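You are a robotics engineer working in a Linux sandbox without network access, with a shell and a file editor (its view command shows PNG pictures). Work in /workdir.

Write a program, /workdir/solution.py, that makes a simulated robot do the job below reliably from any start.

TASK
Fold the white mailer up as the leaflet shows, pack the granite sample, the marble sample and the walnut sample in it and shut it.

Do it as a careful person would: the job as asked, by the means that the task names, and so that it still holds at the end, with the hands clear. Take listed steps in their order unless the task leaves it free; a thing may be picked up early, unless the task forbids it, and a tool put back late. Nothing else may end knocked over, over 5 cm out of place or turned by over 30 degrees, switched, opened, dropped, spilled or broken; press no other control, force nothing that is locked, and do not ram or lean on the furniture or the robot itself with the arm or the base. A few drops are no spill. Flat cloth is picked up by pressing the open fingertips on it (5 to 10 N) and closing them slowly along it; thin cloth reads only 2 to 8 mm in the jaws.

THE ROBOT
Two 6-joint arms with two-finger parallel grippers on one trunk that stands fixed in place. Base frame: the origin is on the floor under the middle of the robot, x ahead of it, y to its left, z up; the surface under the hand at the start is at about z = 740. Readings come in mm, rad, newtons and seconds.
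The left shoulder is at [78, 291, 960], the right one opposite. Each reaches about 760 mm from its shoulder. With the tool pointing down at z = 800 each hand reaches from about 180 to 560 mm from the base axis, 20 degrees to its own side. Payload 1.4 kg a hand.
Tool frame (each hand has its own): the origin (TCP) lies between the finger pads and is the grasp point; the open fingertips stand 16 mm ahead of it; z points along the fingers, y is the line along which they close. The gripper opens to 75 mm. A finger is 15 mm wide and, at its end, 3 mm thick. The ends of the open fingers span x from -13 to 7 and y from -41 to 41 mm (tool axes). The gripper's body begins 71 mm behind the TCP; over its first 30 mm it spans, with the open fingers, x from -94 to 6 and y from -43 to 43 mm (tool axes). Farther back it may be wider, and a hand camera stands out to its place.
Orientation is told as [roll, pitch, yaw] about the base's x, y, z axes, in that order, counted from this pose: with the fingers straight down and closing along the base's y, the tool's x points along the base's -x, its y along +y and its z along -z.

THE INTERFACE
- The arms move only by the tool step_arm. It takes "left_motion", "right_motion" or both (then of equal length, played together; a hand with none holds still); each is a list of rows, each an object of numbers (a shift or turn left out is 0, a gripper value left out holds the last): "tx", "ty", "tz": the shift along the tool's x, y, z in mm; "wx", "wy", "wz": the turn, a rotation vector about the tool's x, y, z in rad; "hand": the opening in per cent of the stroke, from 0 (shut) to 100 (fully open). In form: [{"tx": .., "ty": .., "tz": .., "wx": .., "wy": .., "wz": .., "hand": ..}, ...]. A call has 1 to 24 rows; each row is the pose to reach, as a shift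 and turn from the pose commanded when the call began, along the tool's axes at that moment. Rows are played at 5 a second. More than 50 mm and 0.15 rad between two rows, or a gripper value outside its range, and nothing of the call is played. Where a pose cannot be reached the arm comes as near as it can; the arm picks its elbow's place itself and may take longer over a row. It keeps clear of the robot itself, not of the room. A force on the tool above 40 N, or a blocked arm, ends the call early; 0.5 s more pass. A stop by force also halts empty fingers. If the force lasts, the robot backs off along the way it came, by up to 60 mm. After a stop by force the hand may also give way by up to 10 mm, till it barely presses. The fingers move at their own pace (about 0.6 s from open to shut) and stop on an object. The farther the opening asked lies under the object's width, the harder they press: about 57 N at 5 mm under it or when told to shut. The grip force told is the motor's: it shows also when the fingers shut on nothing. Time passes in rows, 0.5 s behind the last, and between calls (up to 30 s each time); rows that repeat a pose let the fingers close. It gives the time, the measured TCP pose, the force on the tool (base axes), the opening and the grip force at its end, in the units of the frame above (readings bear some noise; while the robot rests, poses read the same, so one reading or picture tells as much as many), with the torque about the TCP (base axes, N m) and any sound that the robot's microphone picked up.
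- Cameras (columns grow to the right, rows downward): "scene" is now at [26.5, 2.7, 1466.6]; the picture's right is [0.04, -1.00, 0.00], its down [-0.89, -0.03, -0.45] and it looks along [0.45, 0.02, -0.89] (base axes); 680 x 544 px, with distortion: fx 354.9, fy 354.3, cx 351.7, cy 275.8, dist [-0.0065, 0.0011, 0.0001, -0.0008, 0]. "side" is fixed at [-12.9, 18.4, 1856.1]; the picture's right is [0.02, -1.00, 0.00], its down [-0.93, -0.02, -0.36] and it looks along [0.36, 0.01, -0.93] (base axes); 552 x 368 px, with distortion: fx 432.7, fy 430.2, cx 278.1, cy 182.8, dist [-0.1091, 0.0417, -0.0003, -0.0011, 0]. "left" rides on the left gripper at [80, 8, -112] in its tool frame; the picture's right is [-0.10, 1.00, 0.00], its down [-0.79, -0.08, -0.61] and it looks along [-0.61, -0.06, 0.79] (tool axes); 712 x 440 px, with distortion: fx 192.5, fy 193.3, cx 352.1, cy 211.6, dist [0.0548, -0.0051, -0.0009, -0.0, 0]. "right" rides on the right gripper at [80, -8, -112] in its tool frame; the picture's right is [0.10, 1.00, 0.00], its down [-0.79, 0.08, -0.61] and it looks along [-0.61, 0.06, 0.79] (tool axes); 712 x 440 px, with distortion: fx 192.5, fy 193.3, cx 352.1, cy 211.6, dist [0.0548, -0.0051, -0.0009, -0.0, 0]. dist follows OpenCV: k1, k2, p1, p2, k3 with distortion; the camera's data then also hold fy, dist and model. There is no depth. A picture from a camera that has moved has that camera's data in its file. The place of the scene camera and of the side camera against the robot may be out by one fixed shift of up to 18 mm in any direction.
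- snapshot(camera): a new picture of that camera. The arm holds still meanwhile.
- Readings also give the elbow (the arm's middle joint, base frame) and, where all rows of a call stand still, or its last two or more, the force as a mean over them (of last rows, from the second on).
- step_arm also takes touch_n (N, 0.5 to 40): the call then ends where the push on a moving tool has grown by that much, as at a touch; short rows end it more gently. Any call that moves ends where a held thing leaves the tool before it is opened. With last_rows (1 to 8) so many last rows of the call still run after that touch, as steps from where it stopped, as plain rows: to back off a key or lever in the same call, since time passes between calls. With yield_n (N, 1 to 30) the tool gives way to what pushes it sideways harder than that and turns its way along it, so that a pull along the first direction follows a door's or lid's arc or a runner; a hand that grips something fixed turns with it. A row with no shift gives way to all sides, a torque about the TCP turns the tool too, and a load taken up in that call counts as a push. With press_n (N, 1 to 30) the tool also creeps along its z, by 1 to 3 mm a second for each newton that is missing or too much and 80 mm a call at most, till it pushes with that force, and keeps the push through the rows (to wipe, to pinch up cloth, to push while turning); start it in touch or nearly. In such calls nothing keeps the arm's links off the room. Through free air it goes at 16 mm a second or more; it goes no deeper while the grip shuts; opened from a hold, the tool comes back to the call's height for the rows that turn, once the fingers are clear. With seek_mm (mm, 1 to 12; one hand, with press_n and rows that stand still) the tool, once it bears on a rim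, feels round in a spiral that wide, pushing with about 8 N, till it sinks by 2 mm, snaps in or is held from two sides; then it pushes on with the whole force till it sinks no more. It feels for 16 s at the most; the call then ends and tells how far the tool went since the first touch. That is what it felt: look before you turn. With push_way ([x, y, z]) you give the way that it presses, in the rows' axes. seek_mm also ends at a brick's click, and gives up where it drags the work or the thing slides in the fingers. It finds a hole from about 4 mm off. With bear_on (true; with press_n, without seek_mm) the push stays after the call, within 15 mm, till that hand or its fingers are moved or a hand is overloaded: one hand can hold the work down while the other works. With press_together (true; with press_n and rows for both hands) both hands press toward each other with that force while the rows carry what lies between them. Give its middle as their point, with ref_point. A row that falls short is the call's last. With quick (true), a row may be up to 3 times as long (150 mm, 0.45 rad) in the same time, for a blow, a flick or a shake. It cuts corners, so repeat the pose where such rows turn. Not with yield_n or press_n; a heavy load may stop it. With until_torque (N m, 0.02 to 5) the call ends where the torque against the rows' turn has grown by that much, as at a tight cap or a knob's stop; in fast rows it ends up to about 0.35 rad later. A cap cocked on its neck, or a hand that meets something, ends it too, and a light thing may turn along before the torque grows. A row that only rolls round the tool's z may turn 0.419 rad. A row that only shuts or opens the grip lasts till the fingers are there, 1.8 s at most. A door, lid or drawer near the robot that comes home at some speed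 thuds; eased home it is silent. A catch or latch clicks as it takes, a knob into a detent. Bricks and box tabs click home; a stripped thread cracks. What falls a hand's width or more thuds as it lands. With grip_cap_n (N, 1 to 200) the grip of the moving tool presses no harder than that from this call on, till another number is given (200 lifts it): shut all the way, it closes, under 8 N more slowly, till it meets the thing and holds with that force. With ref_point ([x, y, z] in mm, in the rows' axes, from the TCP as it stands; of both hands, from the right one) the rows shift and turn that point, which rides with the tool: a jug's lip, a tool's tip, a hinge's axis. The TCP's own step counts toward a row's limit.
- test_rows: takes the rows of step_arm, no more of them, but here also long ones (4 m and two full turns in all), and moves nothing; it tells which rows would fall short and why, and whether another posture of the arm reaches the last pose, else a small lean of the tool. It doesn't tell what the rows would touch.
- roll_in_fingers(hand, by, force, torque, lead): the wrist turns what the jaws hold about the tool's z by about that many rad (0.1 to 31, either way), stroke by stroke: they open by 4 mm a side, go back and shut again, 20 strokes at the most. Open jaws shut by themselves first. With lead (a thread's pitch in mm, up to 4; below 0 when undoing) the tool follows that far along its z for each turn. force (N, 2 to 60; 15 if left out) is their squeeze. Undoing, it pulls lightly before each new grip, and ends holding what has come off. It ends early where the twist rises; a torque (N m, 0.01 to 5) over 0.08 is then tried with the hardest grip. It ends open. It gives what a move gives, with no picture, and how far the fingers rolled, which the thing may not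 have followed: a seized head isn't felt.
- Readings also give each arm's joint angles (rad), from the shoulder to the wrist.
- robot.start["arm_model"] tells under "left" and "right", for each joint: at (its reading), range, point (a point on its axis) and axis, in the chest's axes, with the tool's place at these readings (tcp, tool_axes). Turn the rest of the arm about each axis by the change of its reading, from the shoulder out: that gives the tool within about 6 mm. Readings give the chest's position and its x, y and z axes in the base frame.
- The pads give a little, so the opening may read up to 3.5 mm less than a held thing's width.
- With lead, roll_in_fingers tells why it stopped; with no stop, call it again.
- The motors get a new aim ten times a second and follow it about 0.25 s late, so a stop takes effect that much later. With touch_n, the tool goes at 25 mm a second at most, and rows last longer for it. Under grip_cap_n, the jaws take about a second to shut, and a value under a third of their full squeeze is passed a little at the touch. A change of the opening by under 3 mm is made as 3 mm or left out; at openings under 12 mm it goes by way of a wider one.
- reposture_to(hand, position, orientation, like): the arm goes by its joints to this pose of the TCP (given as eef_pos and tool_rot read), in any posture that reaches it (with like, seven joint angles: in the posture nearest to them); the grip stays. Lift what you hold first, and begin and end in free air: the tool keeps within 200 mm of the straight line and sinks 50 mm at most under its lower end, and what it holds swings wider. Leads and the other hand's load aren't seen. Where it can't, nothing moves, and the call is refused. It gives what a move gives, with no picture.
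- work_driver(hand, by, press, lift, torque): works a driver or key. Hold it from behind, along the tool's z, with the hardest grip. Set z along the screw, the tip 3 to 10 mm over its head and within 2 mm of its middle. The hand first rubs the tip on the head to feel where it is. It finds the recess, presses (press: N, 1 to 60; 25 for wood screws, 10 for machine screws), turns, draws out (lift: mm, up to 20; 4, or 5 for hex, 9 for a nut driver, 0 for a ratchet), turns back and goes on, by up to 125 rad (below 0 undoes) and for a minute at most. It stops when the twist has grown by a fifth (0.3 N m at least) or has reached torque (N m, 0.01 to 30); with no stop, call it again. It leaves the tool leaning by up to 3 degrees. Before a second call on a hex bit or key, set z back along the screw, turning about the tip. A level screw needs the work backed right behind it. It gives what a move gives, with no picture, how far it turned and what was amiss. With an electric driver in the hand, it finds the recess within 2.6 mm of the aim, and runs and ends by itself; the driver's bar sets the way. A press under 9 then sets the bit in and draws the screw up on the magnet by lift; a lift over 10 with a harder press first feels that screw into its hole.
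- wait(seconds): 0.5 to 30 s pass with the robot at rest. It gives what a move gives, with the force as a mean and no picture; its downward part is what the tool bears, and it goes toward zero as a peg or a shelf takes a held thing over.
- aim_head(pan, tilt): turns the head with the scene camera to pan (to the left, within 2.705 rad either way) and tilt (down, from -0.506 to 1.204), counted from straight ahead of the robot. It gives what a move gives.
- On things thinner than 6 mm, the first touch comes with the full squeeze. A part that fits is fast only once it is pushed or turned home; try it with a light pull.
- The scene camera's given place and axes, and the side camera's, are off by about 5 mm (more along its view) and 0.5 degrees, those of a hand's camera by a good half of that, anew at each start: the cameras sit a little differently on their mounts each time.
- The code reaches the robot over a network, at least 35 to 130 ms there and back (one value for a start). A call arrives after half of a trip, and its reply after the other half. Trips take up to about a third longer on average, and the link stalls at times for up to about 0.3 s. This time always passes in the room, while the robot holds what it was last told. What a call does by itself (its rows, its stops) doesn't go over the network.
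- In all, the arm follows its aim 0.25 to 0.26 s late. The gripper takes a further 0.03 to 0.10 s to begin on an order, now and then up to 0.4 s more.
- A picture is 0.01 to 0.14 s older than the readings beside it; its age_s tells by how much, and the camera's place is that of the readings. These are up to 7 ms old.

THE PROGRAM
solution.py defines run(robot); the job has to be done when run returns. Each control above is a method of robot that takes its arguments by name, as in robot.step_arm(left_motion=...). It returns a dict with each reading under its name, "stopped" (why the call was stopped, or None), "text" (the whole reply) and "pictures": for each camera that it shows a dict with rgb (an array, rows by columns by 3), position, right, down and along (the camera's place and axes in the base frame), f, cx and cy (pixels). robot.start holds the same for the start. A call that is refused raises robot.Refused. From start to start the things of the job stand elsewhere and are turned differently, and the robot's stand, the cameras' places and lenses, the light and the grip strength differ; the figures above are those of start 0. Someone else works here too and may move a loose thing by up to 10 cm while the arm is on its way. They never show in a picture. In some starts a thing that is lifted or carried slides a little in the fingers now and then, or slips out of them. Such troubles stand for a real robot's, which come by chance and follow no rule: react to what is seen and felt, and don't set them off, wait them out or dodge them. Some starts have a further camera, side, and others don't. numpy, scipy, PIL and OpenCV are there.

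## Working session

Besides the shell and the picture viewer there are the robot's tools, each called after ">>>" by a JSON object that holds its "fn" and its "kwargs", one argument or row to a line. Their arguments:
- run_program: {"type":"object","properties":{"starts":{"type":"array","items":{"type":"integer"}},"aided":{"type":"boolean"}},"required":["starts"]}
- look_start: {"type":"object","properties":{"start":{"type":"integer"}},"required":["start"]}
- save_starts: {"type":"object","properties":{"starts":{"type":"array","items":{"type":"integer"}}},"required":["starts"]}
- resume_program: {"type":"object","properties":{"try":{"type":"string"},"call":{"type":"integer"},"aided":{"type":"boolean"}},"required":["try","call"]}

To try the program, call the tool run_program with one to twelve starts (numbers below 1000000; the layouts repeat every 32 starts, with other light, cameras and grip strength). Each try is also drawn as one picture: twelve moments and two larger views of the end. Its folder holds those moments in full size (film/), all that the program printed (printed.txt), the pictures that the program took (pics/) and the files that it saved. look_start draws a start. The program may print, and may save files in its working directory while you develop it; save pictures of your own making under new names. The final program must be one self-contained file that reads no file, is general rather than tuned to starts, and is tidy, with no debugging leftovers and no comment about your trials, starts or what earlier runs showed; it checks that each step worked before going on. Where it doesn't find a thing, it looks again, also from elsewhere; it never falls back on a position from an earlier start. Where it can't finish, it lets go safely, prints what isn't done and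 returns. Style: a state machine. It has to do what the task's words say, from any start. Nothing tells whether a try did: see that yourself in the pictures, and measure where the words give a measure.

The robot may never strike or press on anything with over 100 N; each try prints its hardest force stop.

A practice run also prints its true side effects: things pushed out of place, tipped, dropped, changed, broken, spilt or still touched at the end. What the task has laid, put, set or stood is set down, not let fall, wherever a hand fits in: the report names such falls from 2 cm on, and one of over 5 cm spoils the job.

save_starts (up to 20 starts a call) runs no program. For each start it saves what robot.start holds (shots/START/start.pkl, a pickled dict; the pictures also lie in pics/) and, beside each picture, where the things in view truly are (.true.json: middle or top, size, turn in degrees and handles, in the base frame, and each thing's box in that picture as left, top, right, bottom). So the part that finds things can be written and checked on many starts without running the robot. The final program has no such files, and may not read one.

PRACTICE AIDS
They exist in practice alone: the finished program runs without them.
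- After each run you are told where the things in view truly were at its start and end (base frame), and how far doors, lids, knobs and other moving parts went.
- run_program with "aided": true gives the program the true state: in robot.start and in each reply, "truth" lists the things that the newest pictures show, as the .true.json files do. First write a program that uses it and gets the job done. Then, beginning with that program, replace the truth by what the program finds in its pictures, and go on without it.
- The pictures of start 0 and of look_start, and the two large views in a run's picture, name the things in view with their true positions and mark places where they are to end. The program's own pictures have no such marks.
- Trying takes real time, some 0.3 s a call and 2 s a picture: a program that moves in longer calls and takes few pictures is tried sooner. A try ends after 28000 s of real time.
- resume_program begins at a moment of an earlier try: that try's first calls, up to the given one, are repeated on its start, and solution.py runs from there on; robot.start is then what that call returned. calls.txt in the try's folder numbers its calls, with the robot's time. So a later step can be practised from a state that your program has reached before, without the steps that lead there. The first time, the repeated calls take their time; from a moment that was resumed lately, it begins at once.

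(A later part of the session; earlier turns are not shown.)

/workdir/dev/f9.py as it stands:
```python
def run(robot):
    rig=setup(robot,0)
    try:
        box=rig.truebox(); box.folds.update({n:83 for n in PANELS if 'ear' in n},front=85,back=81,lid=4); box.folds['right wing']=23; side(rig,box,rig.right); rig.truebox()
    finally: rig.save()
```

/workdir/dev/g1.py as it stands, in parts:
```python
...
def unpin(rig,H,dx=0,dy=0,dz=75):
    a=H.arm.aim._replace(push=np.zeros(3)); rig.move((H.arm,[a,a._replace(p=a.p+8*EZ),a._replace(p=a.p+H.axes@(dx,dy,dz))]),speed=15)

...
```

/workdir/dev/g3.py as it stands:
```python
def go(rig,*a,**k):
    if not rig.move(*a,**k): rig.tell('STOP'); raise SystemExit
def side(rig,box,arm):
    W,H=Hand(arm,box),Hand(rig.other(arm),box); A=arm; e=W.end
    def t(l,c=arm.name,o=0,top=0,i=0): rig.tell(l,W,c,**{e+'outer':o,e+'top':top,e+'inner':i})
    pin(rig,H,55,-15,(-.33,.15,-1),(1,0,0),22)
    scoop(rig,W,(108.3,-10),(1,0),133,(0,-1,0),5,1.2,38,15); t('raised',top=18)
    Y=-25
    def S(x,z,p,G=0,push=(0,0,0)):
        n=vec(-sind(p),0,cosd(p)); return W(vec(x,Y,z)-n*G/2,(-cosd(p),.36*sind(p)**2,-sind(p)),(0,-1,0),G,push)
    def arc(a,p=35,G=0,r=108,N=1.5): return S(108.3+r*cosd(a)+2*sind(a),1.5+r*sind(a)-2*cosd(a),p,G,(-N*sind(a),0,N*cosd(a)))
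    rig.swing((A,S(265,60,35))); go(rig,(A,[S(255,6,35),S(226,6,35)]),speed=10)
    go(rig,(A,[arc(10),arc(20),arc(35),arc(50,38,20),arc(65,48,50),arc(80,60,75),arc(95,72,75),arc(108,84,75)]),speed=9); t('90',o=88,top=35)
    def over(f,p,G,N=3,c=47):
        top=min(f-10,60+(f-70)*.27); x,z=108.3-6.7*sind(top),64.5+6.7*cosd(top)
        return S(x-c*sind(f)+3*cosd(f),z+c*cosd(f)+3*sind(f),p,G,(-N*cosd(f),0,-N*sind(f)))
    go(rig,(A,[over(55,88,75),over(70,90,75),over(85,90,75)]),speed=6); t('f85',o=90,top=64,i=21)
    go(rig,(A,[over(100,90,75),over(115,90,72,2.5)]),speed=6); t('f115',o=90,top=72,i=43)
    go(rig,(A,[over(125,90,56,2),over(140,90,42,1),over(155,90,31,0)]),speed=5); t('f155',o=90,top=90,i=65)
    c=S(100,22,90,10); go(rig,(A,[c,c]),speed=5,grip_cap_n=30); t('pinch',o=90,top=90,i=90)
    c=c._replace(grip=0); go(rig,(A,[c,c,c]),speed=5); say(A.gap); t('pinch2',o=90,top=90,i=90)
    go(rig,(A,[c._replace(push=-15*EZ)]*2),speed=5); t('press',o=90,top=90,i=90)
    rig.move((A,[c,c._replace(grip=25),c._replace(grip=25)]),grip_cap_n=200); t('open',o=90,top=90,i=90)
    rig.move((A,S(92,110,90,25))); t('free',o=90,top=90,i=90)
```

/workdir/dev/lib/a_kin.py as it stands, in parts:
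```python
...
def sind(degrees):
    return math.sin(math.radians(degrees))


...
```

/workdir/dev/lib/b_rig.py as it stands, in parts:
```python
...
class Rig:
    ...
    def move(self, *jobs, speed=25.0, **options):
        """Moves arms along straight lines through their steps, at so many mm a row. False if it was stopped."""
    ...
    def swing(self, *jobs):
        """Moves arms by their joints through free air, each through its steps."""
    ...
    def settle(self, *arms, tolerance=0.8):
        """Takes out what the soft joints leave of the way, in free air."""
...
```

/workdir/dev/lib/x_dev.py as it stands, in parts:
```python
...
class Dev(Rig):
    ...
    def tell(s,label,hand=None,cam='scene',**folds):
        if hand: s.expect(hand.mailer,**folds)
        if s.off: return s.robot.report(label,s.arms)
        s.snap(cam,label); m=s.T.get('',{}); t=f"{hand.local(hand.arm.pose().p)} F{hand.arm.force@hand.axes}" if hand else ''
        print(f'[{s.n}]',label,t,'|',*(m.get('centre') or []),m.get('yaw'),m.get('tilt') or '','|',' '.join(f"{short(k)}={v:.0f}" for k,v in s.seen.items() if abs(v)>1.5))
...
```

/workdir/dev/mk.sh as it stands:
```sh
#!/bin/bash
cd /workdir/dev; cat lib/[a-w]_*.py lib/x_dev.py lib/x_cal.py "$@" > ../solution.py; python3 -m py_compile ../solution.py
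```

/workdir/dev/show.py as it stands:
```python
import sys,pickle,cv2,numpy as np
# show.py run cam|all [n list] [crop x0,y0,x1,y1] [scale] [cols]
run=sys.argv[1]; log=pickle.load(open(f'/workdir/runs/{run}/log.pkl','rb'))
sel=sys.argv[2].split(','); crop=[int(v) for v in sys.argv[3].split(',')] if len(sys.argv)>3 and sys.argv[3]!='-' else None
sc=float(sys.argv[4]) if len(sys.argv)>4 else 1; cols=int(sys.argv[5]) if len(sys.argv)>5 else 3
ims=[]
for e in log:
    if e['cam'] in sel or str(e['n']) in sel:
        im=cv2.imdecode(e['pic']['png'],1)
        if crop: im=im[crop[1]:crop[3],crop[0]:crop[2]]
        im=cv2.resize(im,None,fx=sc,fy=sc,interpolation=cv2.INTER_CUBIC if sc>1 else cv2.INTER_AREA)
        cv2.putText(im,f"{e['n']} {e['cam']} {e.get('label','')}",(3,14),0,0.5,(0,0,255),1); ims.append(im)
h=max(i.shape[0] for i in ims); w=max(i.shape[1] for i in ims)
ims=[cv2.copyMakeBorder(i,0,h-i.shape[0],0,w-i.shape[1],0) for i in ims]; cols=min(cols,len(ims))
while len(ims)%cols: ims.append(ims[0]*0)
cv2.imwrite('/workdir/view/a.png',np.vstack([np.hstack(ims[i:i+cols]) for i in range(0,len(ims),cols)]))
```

>>> {"fn": "resume_program", "kwargs": {
  "try": "034_start0",
  "call": 154,
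  "aided": true
}}

```text
start 0: the program ran to its end; ended at 398 s after 39 calls; force stops 0; side effects: sample box is still touched; picture: runs/036_start0/film.png
truly, at the start (base frame, mm): white mailer middle [340.0, -38.0, 741.0], turned -83.0 degrees; granite sample middle [283.0, 331.0, 749.0], turned -8.0 degrees; white mailer inside top [344.0, -37.0, 743.0], turned -83.0 degrees; marble sample middle [475.0, 270.0, 749.0], turned -80.0 degrees; walnut sample middle [514.0, -388.0, 749.0], turned 160.0 degrees; white mailer right front ear middle [266.0, -180.0, 741.0], turned to -0.0 degrees (shut 90.0, open 0.0); white mailer right outer wall middle [358.0, -176.0, 741.0], turned to 0.0 degrees (shut 90.0, open 0.0); white mailer right wall top middle [362.0, -211.0, 741.0], turned to 0.0 degrees (shut 90.0, open 0.0); white mailer front wall middle [248.0, -49.0, 741.0], turned to 0.0 degrees (shut 90.0, open 0.0); white mailer left inner wall middle [313.0, 170.0, 741.0], turned to 0.0 degrees (shut 90.0, open 0.0); white mailer right inner wall middle [366.0, -245.0, 741.0], turned to 0.0 degrees (shut 90.0, open 0.0); white mailer left wall top middle [318.0, 136.0, 741.0], turned to 0.0 degrees (shut 90.0, open 0.0); white mailer left outer wall middle [322.0, 101.0, 741.0], turned to 0.0 degrees (shut 90.0, open 0.0); white mailer right back ear middle [448.0, -157.0, 741.0], turned to 0.0 degrees (shut 90.0, open 0.0); white mailer left front ear middle [232.0, 82.0, 741.0], turned to -0.0 degrees (shut 90.0, open 0.0); white mailer back wall middle [432.0, -26.0, 741.0], turned to -0.0 degrees (shut 90.0, open 0.0)
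truly, at the end (base frame, mm): white mailer middle [377.0, 9.0, 741.0], turned -87.0 degrees; granite sample middle [283.0, 331.0, 749.0], turned -8.0 degrees; white mailer inside top [381.0, 9.0, 743.0], turned -87.0 degrees; marble sample middle [475.0, 270.0, 749.0], turned -80.0 degrees; walnut sample middle [514.0, -388.0, 749.0], turned 160.0 degrees; white mailer left front ear middle [333.0, 114.0, 775.0], turned to 85.3 degrees (shut 90.0, open 0.0); white mailer right inner wall middle [384.0, -111.0, 812.0], turned to 69.0 degrees (shut 90.0, open 0.0); white mailer front wall middle [312.0, 5.0, 773.0], turned to 83.6 degrees (shut 90.0, open 0.0); white mailer left back ear middle [410.0, 122.0, 775.0], turned to 77.1 degrees (shut 90.0, open 0.0); white mailer left outer wall middle [368.0, 149.0, 742.0], turned to 0.1 degrees (shut 90.0, open 0.0); white mailer right wall top middle [386.0, -139.0, 794.0], turned to 32.4 degrees (shut 90.0, open 0.0); white mailer right front ear middle [346.0, -101.0, 775.0], turned to 83.5 degrees (shut 90.0, open 0.0); white mailer right lid wing middle [451.0, -105.0, 865.0], turned to 23.4 degrees (shut 90.0, open 0.0); white mailer back wall middle [443.0, 13.0, 773.0], turned to 81.4 degrees (shut 90.0, open 0.0); white mailer right outer wall middle [384.0, -119.0, 766.0], turned to 51.4 degrees (shut 90.0, open 0.0); white mailer right back ear middle [423.0, -98.0, 775.0], turned to 80.3 degrees (shut 90.0, open 0.0)
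truly, parts that move: white mailer right front ear turns from 90 (shut) to 0 (open) degrees: -0 at the start, -0 to 90.8 on the way, 83.5 at the end; white mailer right outer wall turns from 90 (shut) to 0 (open) degrees: 0 at the start, 0 to 90.5 on the way, 51.4 at the end; white mailer right wall top turns from 90 (shut) to 0 (open) degrees: 0 at the start, 0 to 64.6 on the way, 32.4 at the end; white mailer front wall turns from 90 (shut) to 0 (open) degrees: 0 at the start, 0 to 84.9 on the way, 83.6 at the end; white mailer left inner wall turns from 90 (shut) to 0 (open) degrees: 0 at the start, 0 to 0 on the way, -0 at the end; white mailer right inner wall turns from 90 (shut) to 0 (open) degrees: 0 at the start, -1.3 to 123 on the way, 69 at the end; white mailer left wall top turns from 90 (shut) to 0 (open) degrees: 0 at the start, 0 to 0.6 on the way, 0.5 at the end; white mailer left outer wall turns from 90 (shut) to 0 (open) degrees: 0 at the start, 0 to 0.1 on the way, 0.1 at the end
[1] box [376.7   9. ] -87.0 rw=23 rfe=84 lfe=85 rbe=80
pin [ 59.7 -19.5  -0.3] [ 0.1 -0.9 26.8]
engage z=-1.4 [137.4  -0.7  -1.8] F[ 8.1  2.2 10.8]  [129.   -0.2  -0.5] F[3.9 0.9 1.7]
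[14] [104.4  41.3  68.9] [173.   -8.7  71.5] F[-0.1  0.9 -0.2] | 377.0 9.0 741.0 -87.0  | lfe=85 front=85 lbe=77 rt=20 rfe=84 rbe=80 back=81 rw=23
[17] raised [232.7  -9.7  99.8] F[-0.5 -4.  -0.4] | 377.0 9.0 741.0 -87.0  | lfe=85 front=85 lbe=77 back=81 rt=20 rw=23 lid=4
[21] 90 [110.7 -25.6 103. ] F[0.2 1.1 0.9] | 377.0 9.0 741.0 -87.0  | ri=8 lfe=85 rt=40 front=84 lbe=77 rfe=89 ro=88 back=77 rw=23 rbe=89
[23] f85 [ 91.8 -26.3  75.4] F[1.2 1.2 3.4] | 377.0 9.0 741.0 -87.0  | rt=65 ri=19 lfe=85 rfe=90 ro=90 front=84 lbe=77 rbe=98 back=78 rw=23
[25] f115 [ 95.8 -25.5  50.1] F[-0.6  0.1  5. ] | 377.0 9.0 741.0 -87.0  | rfe=90 rt=58 ri=57 ro=90 lfe=85 front=84 rbe=96 lbe=77 back=78
   [26] ['stopped in row 7 (right hand): the held thing left the tool; the commanded pose is now the measured one']
[28] f155 [ 94.8 -24.4  27.2] F[ 0.6 -0.2  8.9] | 377.0 9.0 741.0 -87.0  | rfe=90 ri=106 ro=90 rt=47 lfe=85 rbe=92 front=84 lbe=77 back=79
[30] pinch [101.6 -23.6  23.7] F[ 2.3 -3.8  8.3] | 377.0 9.0 741.0 -87.0  | rfe=90 ri=116 ro=90 rt=51 lfe=85 rbe=90 front=84 lbe=77 back=80
10.2
[32] pinch2 [105.2 -23.6  23. ] F[-0.8  0.3  2.6] | 377.0 9.0 741.0 -87.0  | rfe=90 ri=123 ro=90 rt=55 lfe=85 rbe=90 front=84 lbe=77 back=81
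[34] press [106.7 -25.1  20.9] F[ 0.7 -1.3 22.6] | 377.0 9.0 741.0 -87.0  | rfe=90 ri=121 ro=90 rt=58 lfe=85 rbe=90 front=84 lbe=77 back=82
[36] open [103.  -23.5  22.1] F[ 1.1 -1.9  1.3] | 377.0 9.0 741.0 -87.0  | rfe=90 ri=113 ro=90 rt=53 lfe=85 rbe=90 front=84 lbe=77 back=82
[38] free [105.  -25.2 108. ] F[ 0.6 -0.1 -0.9] | 377.0 9.0 741.0 -87.0  | lfe=85 ri=69 front=84 lbe=77 rt=32 rfe=84 rw=23 back=81 ro=51 rbe=80
[39] box [376.6   9. ] -86.7 ri=69 rw=23 rt=32 rfe=84 lfe=85 ro=51 rbe=80 front=84 lbe=77 back=81 lid=4
```

```bash
cd /workdir/dev; python3 - <<'E'
s=open('g3.py').read()
s=s.replace("def side(rig,box,arm):","""def clamp(rig,H):
    S=lambda z,G,N=0:H((108,4,z),(0,.55,-1),(0,-1,0),G,(0,0,-N)); A=H.arm
    rig.swing((A,S(100,45))); rig.move((A,S(28,45)),speed=15); rig.settle(A,tolerance=1.5)
    rig.move((A,[S(28,12),S(28,0),S(28,0),S(28,0)]),grip_cap_n=6)
    rig.move((A,[S(20,0,5),S(6,0,10),S(4,0,14)]),speed=3); rig.move((A,[S(4,0,14)]*2),grip_cap_n=20); rig.tell('clamp %.1f'%A.gap,H,A.name,front=91,back=91)
def side(rig,box,arm,first=True):""")
s=s.replace("""arc(108,84,75)]),speed=9); t('90',o=88,top=35)""","""arc(108,84,75)]),speed=9)
    if first:
        go(rig,(A,[arc(95,72,75,N=0),arc(80,60,75,N=0),arc(54,48,75,N=0)]),speed=14); unpin(rig,H,0,0,100); clamp(rig,H)
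        go(rig,(A,[arc(65,48,75),arc(80,60,75),arc(95,72,75),arc(108,84,75)]),speed=9)
    t('90',o=88,top=35)""")
s=s.replace("top=min(f-10,60+(f-70)*.27)","top=min(f-10,88)").replace("c=S(100,22,90,10)","c=S(100.5,20,90,10)")
open('g3.py','w').write(s)
E
./mk.sh g1.py g2.py g3.py f9.py; python3 off.py 377 9 -87 | cut -c1-140 | grep 'body\|=\|rror\|Trou' | head -4
```

```text
clamp 0.0 [[-0.0, 0.5, -0.9], [-0.7, 0.2, -0.7]] r table=20 l.finger~lfe l.finger~lbe
f115 [[-0.0, 0.5, -0.9], [-0.0, 0.3, -0.9]] l.finger~lfe l.finger~lbe r.body~rw
f155 [[-0.0, 0.5, -0.9], [-0.0, 0.3, -0.9]] l.finger~lfe l.finger~lbe r.finger~rfe r.body~rw r.finger~ro r.finger~rt
pinch [[-0.0, 0.5, -0.9], [-0.0, 0.3, -0.9]] l.finger~lfe l.finger~lbe r.finger~rfe r.body~rw r.finger~ro r.finger~rt r.finger~ri
```

>>> {"fn": "resume_program", "kwargs": {
  "try": "034_start0",
  "call": 154,
  "aided": true
}}

```text
start 0: the program ran to its end; ended at 424 s after 51 calls; force stops 0; side effects: sample box left front ear is still touched; picture: runs/037_start0/film.png
truly, at the start (base frame, mm): white mailer middle [340.0, -38.0, 741.0], turned -83.0 degrees; granite sample middle [283.0, 331.0, 749.0], turned -8.0 degrees; white mailer inside top [344.0, -37.0, 743.0], turned -83.0 degrees; marble sample middle [475.0, 270.0, 749.0], turned -80.0 degrees; walnut sample middle [514.0, -388.0, 749.0], turned 160.0 degrees; white mailer right front ear middle [266.0, -180.0, 741.0], turned to -0.0 degrees (shut 90.0, open 0.0); white mailer right outer wall middle [358.0, -176.0, 741.0], turned to 0.0 degrees (shut 90.0, open 0.0); white mailer right wall top middle [362.0, -211.0, 741.0], turned to 0.0 degrees (shut 90.0, open 0.0); white mailer front wall middle [248.0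, -49.0, 741.0], turned to 0.0 degrees (shut 90.0, open 0.0); white mailer left inner wall middle [313.0, 170.0, 741.0], turned to 0.0 degrees (shut 90.0, open 0.0); white mailer right inner wall middle [366.0, -245.0, 741.0], turned to 0.0 degrees (shut 90.0, open 0.0); white mailer left wall top middle [318.0, 136.0, 741.0], turned to 0.0 degrees (shut 90.0, open 0.0); white mailer left outer wall middle [322.0, 101.0, 741.0], turned to 0.0 degrees (shut 90.0, open 0.0); white mailer right back ear middle [448.0, -157.0, 741.0], turned to 0.0 degrees (shut 90.0, open 0.0); white mailer left front ear middle [232.0, 82.0, 741.0], turned to -0.0 degrees (shut 90.0, open 0.0); white mailer back wall middle [432.0, -26.0, 741.0], turned to -0.0 degrees (shut 90.0, open 0.0)
truly, at the end (base frame, mm): white mailer middle [370.0, 5.0, 741.0], turned -88.0 degrees; granite sample middle [283.0, 331.0, 749.0], turned -8.0 degrees; white mailer inside top [374.0, 5.0, 743.0], turned -88.0 degrees; marble sample middle [475.0, 270.0, 749.0], turned -80.0 degrees; walnut sample middle [514.0, -388.0, 749.0], turned 160.0 degrees; white mailer left outer wall middle [365.0, 145.0, 742.0], turned to 0.6 degrees (shut 90.0, open 0.0); white mailer left front ear middle [332.0, 111.0, 771.0], turned to 84.6 degrees (shut 90.0, open 0.0); white mailer left back ear middle [407.0, 123.0, 775.0], turned to 65.5 degrees (shut 90.0, open 0.0); white mailer right inner wall middle [375.0, -116.0, 812.0], turned to 70.6 degrees (shut 90.0, open 0.0); white mailer left wall top middle [363.0, 180.0, 742.0], turned to 0.5 degrees (shut 90.0, open 0.0); white mailer right wall top middle [376.0, -143.0, 794.0], turned to 31.1 degrees (shut 90.0, open 0.0); white mailer right front ear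 middle [341.0, -102.0, 771.0], turned to 87.7 degrees (shut 90.0, open 0.0); white mailer right lid wing middle [441.0, -111.0, 865.0], turned to 23.3 degrees (shut 90.0, open 0.0); white mailer left inner wall middle [362.0, 214.0, 743.0], turned to -0.0 degrees (shut 90.0, open 0.0); white mailer right outer wall middle [375.0, -123.0, 766.0], turned to 51.3 degrees (shut 90.0, open 0.0); white mailer right back ear middle [414.0, -103.0, 775.0], turned to 80.2 degrees (shut 90.0, open 0.0)
truly, parts that move: white mailer right front ear turns from 90 (shut) to 0 (open) degrees: -0 at the start, -0 to 95.8 on the way, 87.7 at the end; white mailer right outer wall turns from 90 (shut) to 0 (open) degrees: 0 at the start, 0 to 90.6 on the way, 51.3 at the end; white mailer right wall top turns from 90 (shut) to 0 (open) degrees: 0 at the start, 0 to 63.6 on the way, 31.1 at the end; white mailer front wall turns from 90 (shut) to 0 (open) degrees: 0 at the start, 0 to 92.2 on the way, 91.1 at the end; white mailer left inner wall turns from 90 (shut) to 0 (open) degrees: 0 at the start, 0 to 0 on the way, -0 at the end; white mailer right inner wall turns from 90 (shut) to 0 (open) degrees: 0 at the start, -1.3 to 122.5 on the way, 70.6 at the end; white mailer left wall top turns from 90 (shut) to 0 (open) degrees: 0 at the start, 0 to 0.6 on the way, 0.5 at the end; white mailer left outer wall turns from 90 (shut) to 0 (open) degrees: 0 at the start, 0 to 0.6 on the way, 0.6 at the end
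[1] box [376.7   9. ] -87.0 rw=23 rfe=84 lfe=85 rbe=80
pin [ 59.5 -19.5  -0.9] [ 1.  -1.6 26. ]
engage z=-1.0 [136.3  -0.9  -2.1] F[ 8.2 -0.8 12.5]  [128.9  -0.1  -0.3] F[4.2 1.  0.4]
[14] [103.6  41.9  69.2] [171.6  -8.8  71.8] F[ 0.1  0.3 -1.6] | 377.0 9.0 741.0 -87.0  | lfe=85 front=85 lbe=77 rt=18 rfe=84 rbe=80 back=81 rw=23
[17] raised [232.9  -9.   99.6] F[-0.  -0.6 -2.8] | 377.0 9.0 741.0 -87.0  | lfe=85 front=85 lbe=77 back=81 rt=18 rw=23 lid=4
[29] clamp 2.4 [111.1  -0.5   2.8] F[ 1.4 -3.2 26.6] | 372.0 11.0 742.0 -86.0  | lfe=88 lbe=71 ri=2 rt=21 ro=46 rfe=88 front=92 back=77
[31] 90 [113.1 -26.  103.6] F[ 3.3 -2.2  0. ] | 372.0 11.0 741.0 -86.0  | lfe=88 lbe=71 ri=6 rt=35 rfe=90 ro=90 rw=23 rbe=92
[33] f85 [ 93.7 -26.8  73.9] F[ 2.7 -2.4  2.5] | 372.0 11.0 741.0 -86.0  | lfe=88 rt=64 ri=22 lbe=71 rfe=90 ro=90 rbe=99 rw=23
[35] f115 [ 96.2 -26.2  48.5] F[ 1.5 -2.2  3.8] | 372.0 11.0 741.0 -86.0  | rt=50 rfe=96 lfe=88 ri=70 ro=91 lbe=71 rbe=95 front=92
   [36] ['stopped in row 6 (right hand): the held thing left the tool; the commanded pose is now the measured one']
   [37] ['stopped in row 1 (right hand): the held thing left the tool; the commanded pose is now the measured one']
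   [38] ['stopped in row 1 (right hand): the held thing left the tool; the commanded pose is now the measured one']
[40] f155 [ 93.5 -23.4  26.8] F[ 0.3 -0.7  8.2] | 372.0 11.0 741.0 -86.0  | rfe=90 ri=110 ro=89 lfe=88 rt=43 lbe=71 rbe=89 front=91
[42] pinch [ 99.2 -22.2  24.1] F[-0.3 -3.2 10.4] | 372.0 11.0 742.0 -86.0  | rfe=90 ri=116 ro=90 lfe=88 rt=47 lbe=71 rbe=90 front=91
11.0
[44] pinch2 [103.1 -22.6  22. ] F[ 2.3 -3.9  6.1] | 372.0 11.0 741.0 -86.0  | rfe=90 ri=122 ro=90 lfe=88 rt=54 lbe=71 rbe=90 front=91
[46] press [105.6 -23.5  19.9] F[-0.9  0.8 19.7] | 372.0 11.0 742.0 -86.0  | rfe=90 ri=121 ro=90 lfe=88 rt=58 lbe=71 rbe=90 front=91
[48] open [103.6 -22.3  20.7] F[-0.2 -2.   1.8] | 372.0 10.0 741.0 -86.0  | rfe=90 ro=90 ri=116 lfe=87 rt=52 lbe=70 rbe=90 front=91
[50] free [104.  -26.9 108. ] F[-0.6  0.1 -2.5] | 370.0 5.0 741.0 -88.0  | lfe=85 lbe=66 ri=71 rt=31 rfe=88 rw=23 ro=51 rbe=80
[51] box [370.   5.] -88.0 ri=71 rw=23 rt=31 rfe=88 lfe=85 ro=51 rbe=80 front=91 lbe=66 back=77 lid=4
```

```bash
cd /workdir; python3 dev/show.py 037_start0 29,35,46 156,20,556,340 1.5 3
```

```text
(no output)
```

View /workdir/view/a.png

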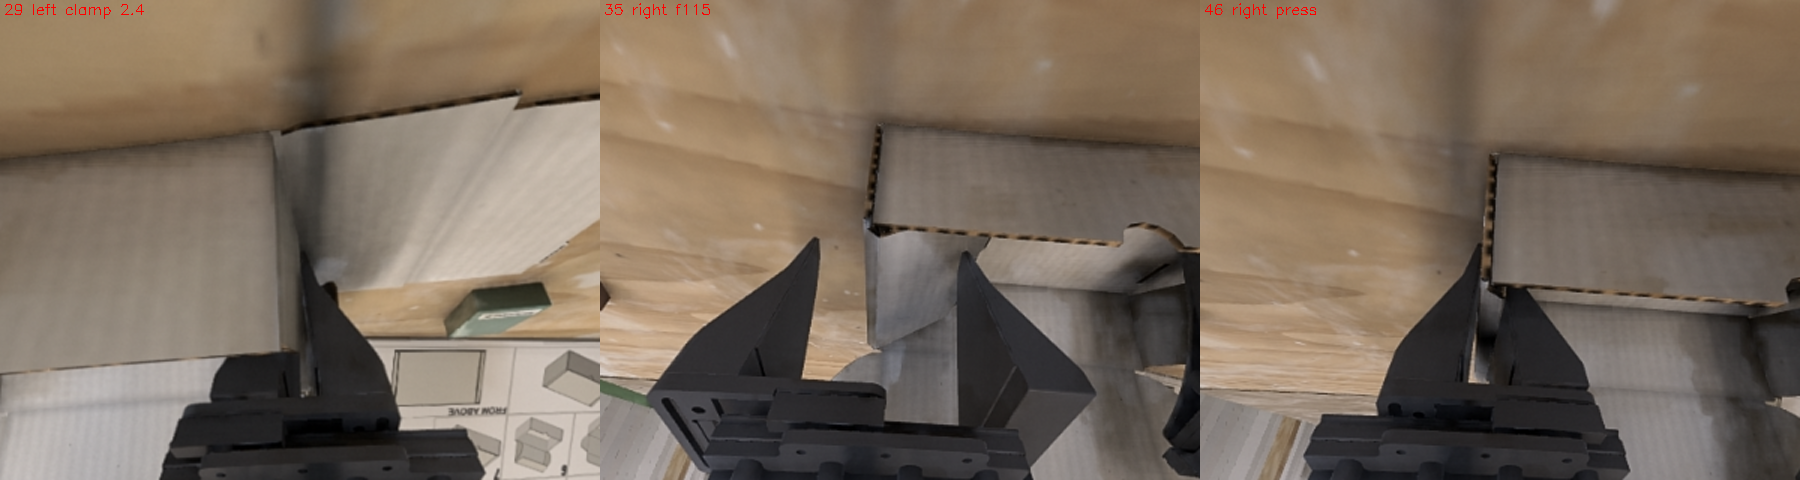

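```bash
cd /workdir/dev; python3 - <<'E'
s=open('g3.py').read()
s=s.replace("first=True","first=False").replace("    Y=-25\n","    Y=20\n").replace(".36*sind(p)**2","1.07*sind(p)**2").replace("top=min(f-10,88)","top=min(f-10,65)").replace("c=47)","c=45)")
i=s.index("    c=S(100.5")
s=s[:i]+"""    C=lambda z,G,N=0:S(105-G/2,z,90,G,(0,0,-N))
    go(rig,(A,[C(22,20),C(20,10),C(20,0),C(20,0)]),speed=5,grip_cap_n=10); t('pinch %.1f'%A.gap,o=90,top=90,i=90)
    for N in(10,20,28):
        rig.move((A,[C(12,0,N)]*2),speed=3); t('press %.1f'%A.gap,o=90,top=90,i=90)
    rig.move((A,[C(13,0),C(13,25),C(13,25)]),grip_cap_n=200); t('open',o=90,top=90,i=90)
    rig.move((A,S(92,110,90,25))); t('free',o=90,top=90,i=90)
"""
s=s.replace("; t('f85',o=90,top=64,i=21)","")
open('g3.py','w').write(s)
E
./mk.sh g1.py g2.py g3.py f9.py; python3 off.py 377 9 -87 | cut -c1-140 | grep 'body\|=\|cam\|rror\|Trou' | head -6
```

```text
90 [[0.3, 0.1, -0.9], [-0.1, 0.7, -0.7]] r table=17 r.finger~ri
press 0.0 [[0.3, 0.1, -0.9], [-0.0, 0.7, -0.7]] r table=17 r.finger~rfe r.body~rfe r.finger~rbe r.finger~ro r.body~ro r.finger~rt r.body~rt 
press 0.0 [[0.3, 0.1, -0.9], [-0.0, 0.7, -0.7]] r table=16 r.finger~rfe r.body~rfe r.finger~rbe r.finger~ro r.body~ro r.finger~rt r.body~rt 
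press 0.0 [[0.3, 0.1, -0.9], [-0.0, 0.7, -0.7]] r table=16 r.finger~rfe r.body~rfe r.finger~rbe r.finger~ro r.body~ro r.finger~rt r.body~rt 
open [[0.3, 0.1, -0.9], [-0.0, 0.7, -0.7]] r table=17 r.body~rfe r.body~ro r.body~rt r.body~ri
```

>>> {"fn": "resume_program", "kwargs": {
  "try": "034_start0",
  "call": 154,
  "aided": true
}}

```text
start 0: the program ran to its end; ended at 400 s after 39 calls; force stops 0; side effects: sample box is still touched; picture: runs/038_start0/film.png
truly, at the start (base frame, mm): white mailer middle [340.0, -38.0, 741.0], turned -83.0 degrees; granite sample middle [283.0, 331.0, 749.0], turned -8.0 degrees; white mailer inside top [344.0, -37.0, 743.0], turned -83.0 degrees; marble sample middle [475.0, 270.0, 749.0], turned -80.0 degrees; walnut sample middle [514.0, -388.0, 749.0], turned 160.0 degrees; white mailer right front ear middle [266.0, -180.0, 741.0], turned to -0.0 degrees (shut 90.0, open 0.0); white mailer right outer wall middle [358.0, -176.0, 741.0], turned to 0.0 degrees (shut 90.0, open 0.0); white mailer right wall top middle [362.0, -211.0, 741.0], turned to 0.0 degrees (shut 90.0, open 0.0); white mailer front wall middle [248.0, -49.0, 741.0], turned to 0.0 degrees (shut 90.0, open 0.0); white mailer left inner wall middle [313.0, 170.0, 741.0], turned to 0.0 degrees (shut 90.0, open 0.0); white mailer right inner wall middle [366.0, -245.0, 741.0], turned to 0.0 degrees (shut 90.0, open 0.0); white mailer left wall top middle [318.0, 136.0, 741.0], turned to 0.0 degrees (shut 90.0, open 0.0); white mailer left outer wall middle [322.0, 101.0, 741.0], turned to 0.0 degrees (shut 90.0, open 0.0); white mailer right back ear middle [448.0, -157.0, 741.0], turned to 0.0 degrees (shut 90.0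, open 0.0); white mailer left front ear middle [232.0, 82.0, 741.0], turned to -0.0 degrees (shut 90.0, open 0.0); white mailer back wall middle [432.0, -26.0, 741.0], turned to -0.0 degrees (shut 90.0, open 0.0)
truly, at the end (base frame, mm): white mailer middle [377.0, 9.0, 741.0], turned -86.0 degrees; granite sample middle [283.0, 331.0, 749.0], turned -8.0 degrees; white mailer inside top [381.0, 10.0, 743.0], turned -86.0 degrees; marble sample middle [475.0, 270.0, 749.0], turned -80.0 degrees; walnut sample middle [514.0, -388.0, 749.0], turned 160.0 degrees; white mailer right inner wall middle [385.0, -112.0, 813.0], turned to 67.3 degrees (shut 90.0, open 0.0); white mailer left front ear middle [333.0, 114.0, 775.0], turned to 85.3 degrees (shut 90.0, open 0.0); white mailer right lid wing middle [451.0, -105.0, 865.0], turned to 23.4 degrees (shut 90.0, open 0.0); white mailer front wall middle [312.0, 5.0, 773.0], turned to 83.5 degrees (shut 90.0, open 0.0); white mailer left back ear middle [410.0, 123.0, 775.0], turned to 77.1 degrees (shut 90.0, open 0.0); white mailer right wall top middle [386.0, -139.0, 794.0], turned to 32.1 degrees (shut 90.0, open 0.0); white mailer left outer wall middle [368.0, 149.0, 742.0], turned to 0.0 degrees (shut 90.0, open 0.0); white mailer right back ear middle [423.0, -98.0, 775.0], turned to 80.1 degrees (shut 90.0, open 0.0); white mailer right front ear middle [346.0, -101.0, 775.0], turned to 83.5 degrees (shut 90.0, open 0.0); white mailer right outer wall middle [385.0, -119.0, 766.0], turned to 51.0 degrees (shut 90.0, open 0.0); white mailer back wall middle [443.0, 13.0, 773.0], turned to 81.4 degrees (shut 90.0, open 0.0)
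truly, parts that move: white mailer right front ear turns from 90 (shut) to 0 (open) degrees: -0 at the start, -0 to 90.5 on the way, 83.5 at the end; white mailer right outer wall turns from 90 (shut) to 0 (open) degrees: 0 at the start, 0 to 90.4 on the way, 51 at the end; white mailer right wall top turns from 90 (shut) to 0 (open) degrees: 0 at the start, 0 to 64.7 on the way, 32.1 at the end; white mailer front wall turns from 90 (shut) to 0 (open) degrees: 0 at the start, 0 to 84.9 on the way, 83.5 at the end; white mailer left inner wall turns from 90 (shut) to 0 (open) degrees: 0 at the start, 0 to 0 on the way, -0 at the end; white mailer right inner wall turns from 90 (shut) to 0 (open) degrees: 0 at the start, -1.2 to 112.9 on the way, 67.3 at the end; white mailer left wall top turns from 90 (shut) to 0 (open) degrees: 0 at the start, 0 to 0.6 on the way, 0.6 at the end; white mailer left outer wall turns from 90 (shut) to 0 (open) degrees: 0 at the start, 0 to 0 on the way, 0 at the end
[1] box [376.7   9. ] -87.0 rw=23 rfe=84 lfe=85 rbe=80
pin [ 59.5 -19.5  -0.9] [ 1.  -1.6 26. ]
engage z=-1.3 [136.7  -0.8  -1.9] F[ 7.8  0.8 12.8]  [129.2  -0.3  -0.7] F[ 4.8 -2.9  2.7]
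[14] [103.3  41.4  68.3] [172.1  -8.4  70.9] F[ 0.7 -0.2 -1.4] | 377.0 9.0 741.0 -87.0  | lfe=85 front=85 lbe=77 rt=18 rfe=84 rbe=80 back=81 rw=23
[17] raised [232.3  -9.4  99.5] F[-0.   1.  -2.4] | 377.0 9.0 741.0 -87.0  | lfe=85 front=85 lbe=77 back=81 rt=18 rw=23 lid=4
[21] 90 [110.5  19.9 102.7] F[ 3.4 -4.   1.2] | 377.0 9.0 741.0 -87.0  | ri=8 rt=38 lfe=85 rw=23 front=84 lbe=77 ro=90 rbe=93 rfe=90 back=77
[24] f115 [95.6 21.  53. ] F[-0.8 -0.6  4.6] | 377.0 9.0 741.0 -87.0  | rt=59 ri=55 ro=90 rbe=95 rfe=90 lfe=85 front=84 lbe=77 rw=23 back=78
[26] f155 [94.5 26.5 35.7] F[ 2.2 -2.1  6.7] | 377.0 9.0 741.0 -86.0  | ri=103 ro=90 rt=46 rbe=92 rfe=90 lfe=85 front=84 lbe=77 rw=23 back=79
[28] pinch 24.8 [98.7 28.6 31.2] F[-2.3 -0.8  5.4] | 377.0 9.0 741.0 -86.0  | ri=110 ro=89 rbe=89 rt=47 rfe=89 lfe=85 front=84 lbe=77 rw=23 back=80
[30] press 24.2 [99.7 27.3 19.9] F[ 0.5 -0.7 17.5] | 377.0 9.0 741.0 -86.0  | ri=111 ro=89 rbe=89 rt=51 rfe=90 lfe=85 front=84 lbe=77 back=80 rw=23
[32] press 20.4 [102.7  22.9  15.8] F[-1.6  3.1 19.9] | 377.0 9.0 741.0 -86.0  | ri=111 ro=89 rbe=89 rt=55 rfe=90 lfe=85 front=84 lbe=77 back=81 rw=23
[34] press 16.0 [105.5  19.8  11.6] F[-3.8 14.7 21.3] | 377.0 9.0 741.0 -86.0  | ri=113 ro=90 rbe=90 rt=58 rfe=90 lfe=85 front=84 lbe=77 back=82 rw=23
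[36] open [100.8  28.7  21.9] F[-0.9  2.   1.9] | 377.0 9.0 741.0 -86.0  | ro=89 ri=109 rbe=90 rt=56 rfe=90 lfe=85 front=84 lbe=77 back=82 rw=23
[38] free [104.6  17.9 110.9] F[ 0.2  0.2 -2.6] | 377.0 9.0 741.0 -86.0  | ri=67 lfe=85 rw=23 front=84 lbe=77 rt=32 rbe=80 rfe=84 ro=51 back=81
[39] box [377.2   9. ] -86.1 ri=67 rw=23 rt=32 rfe=84 lfe=85 ro=51 rbe=80 front=84 lbe=77 back=81 lid=4
```

```bash
cd /workdir; ls; ls dev dev/lib; wc -l dev/*.py dev/lib/*.py
```

```text
__pycache__
dev
pics
runs
shots
solution.py
start0
view
dev:
base0.py
cal_off.py
exp_base.py
f1.py
f2.py
f3.py
f4.py
f5.py
f6.py
f7.py
f8.py
f9.py
fing.py
fit0.py
fit1.py
fit2.py
fits0.pkl
g0.py
g1.py
g2.py
g3.py
ik0.py
kin0.py
lib
mk.sh
off.py
old
show.py
stiff.py
tab.py
vis0.py

dev/lib:
a_kin.py
b_rig.py
c_box.py
x_cal.py
x_dev.py
   28 dev/base0.py
   24 dev/cal_off.py
   59 dev/exp_base.py
   38 dev/f1.py
   38 dev/f2.py
   26 dev/f3.py
   37 dev/f4.py
   31 dev/f5.py
   25 dev/f6.py
   20 dev/f7.py
   18 dev/f8.py
    5 dev/f9.py
   24 dev/fing.py
   75 dev/fit0.py
   30 dev/fit1.py
   34 dev/fit2.py
   16 dev/g0.py
   65 dev/g1.py
   25 dev/g2.py
   34 dev/g3.py
   37 dev/ik0.py
   20 dev/kin0.py
   68 dev/off.py
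   16 dev/show.py
   18 dev/stiff.py
   10 dev/tab.py
   16 dev/vis0.py
  201 dev/lib/a_kin.py
  113 dev/lib/b_rig.py
   80 dev/lib/c_box.py
    1 dev/lib/x_cal.py
   49 dev/lib/x_dev.py
 1281 total
```

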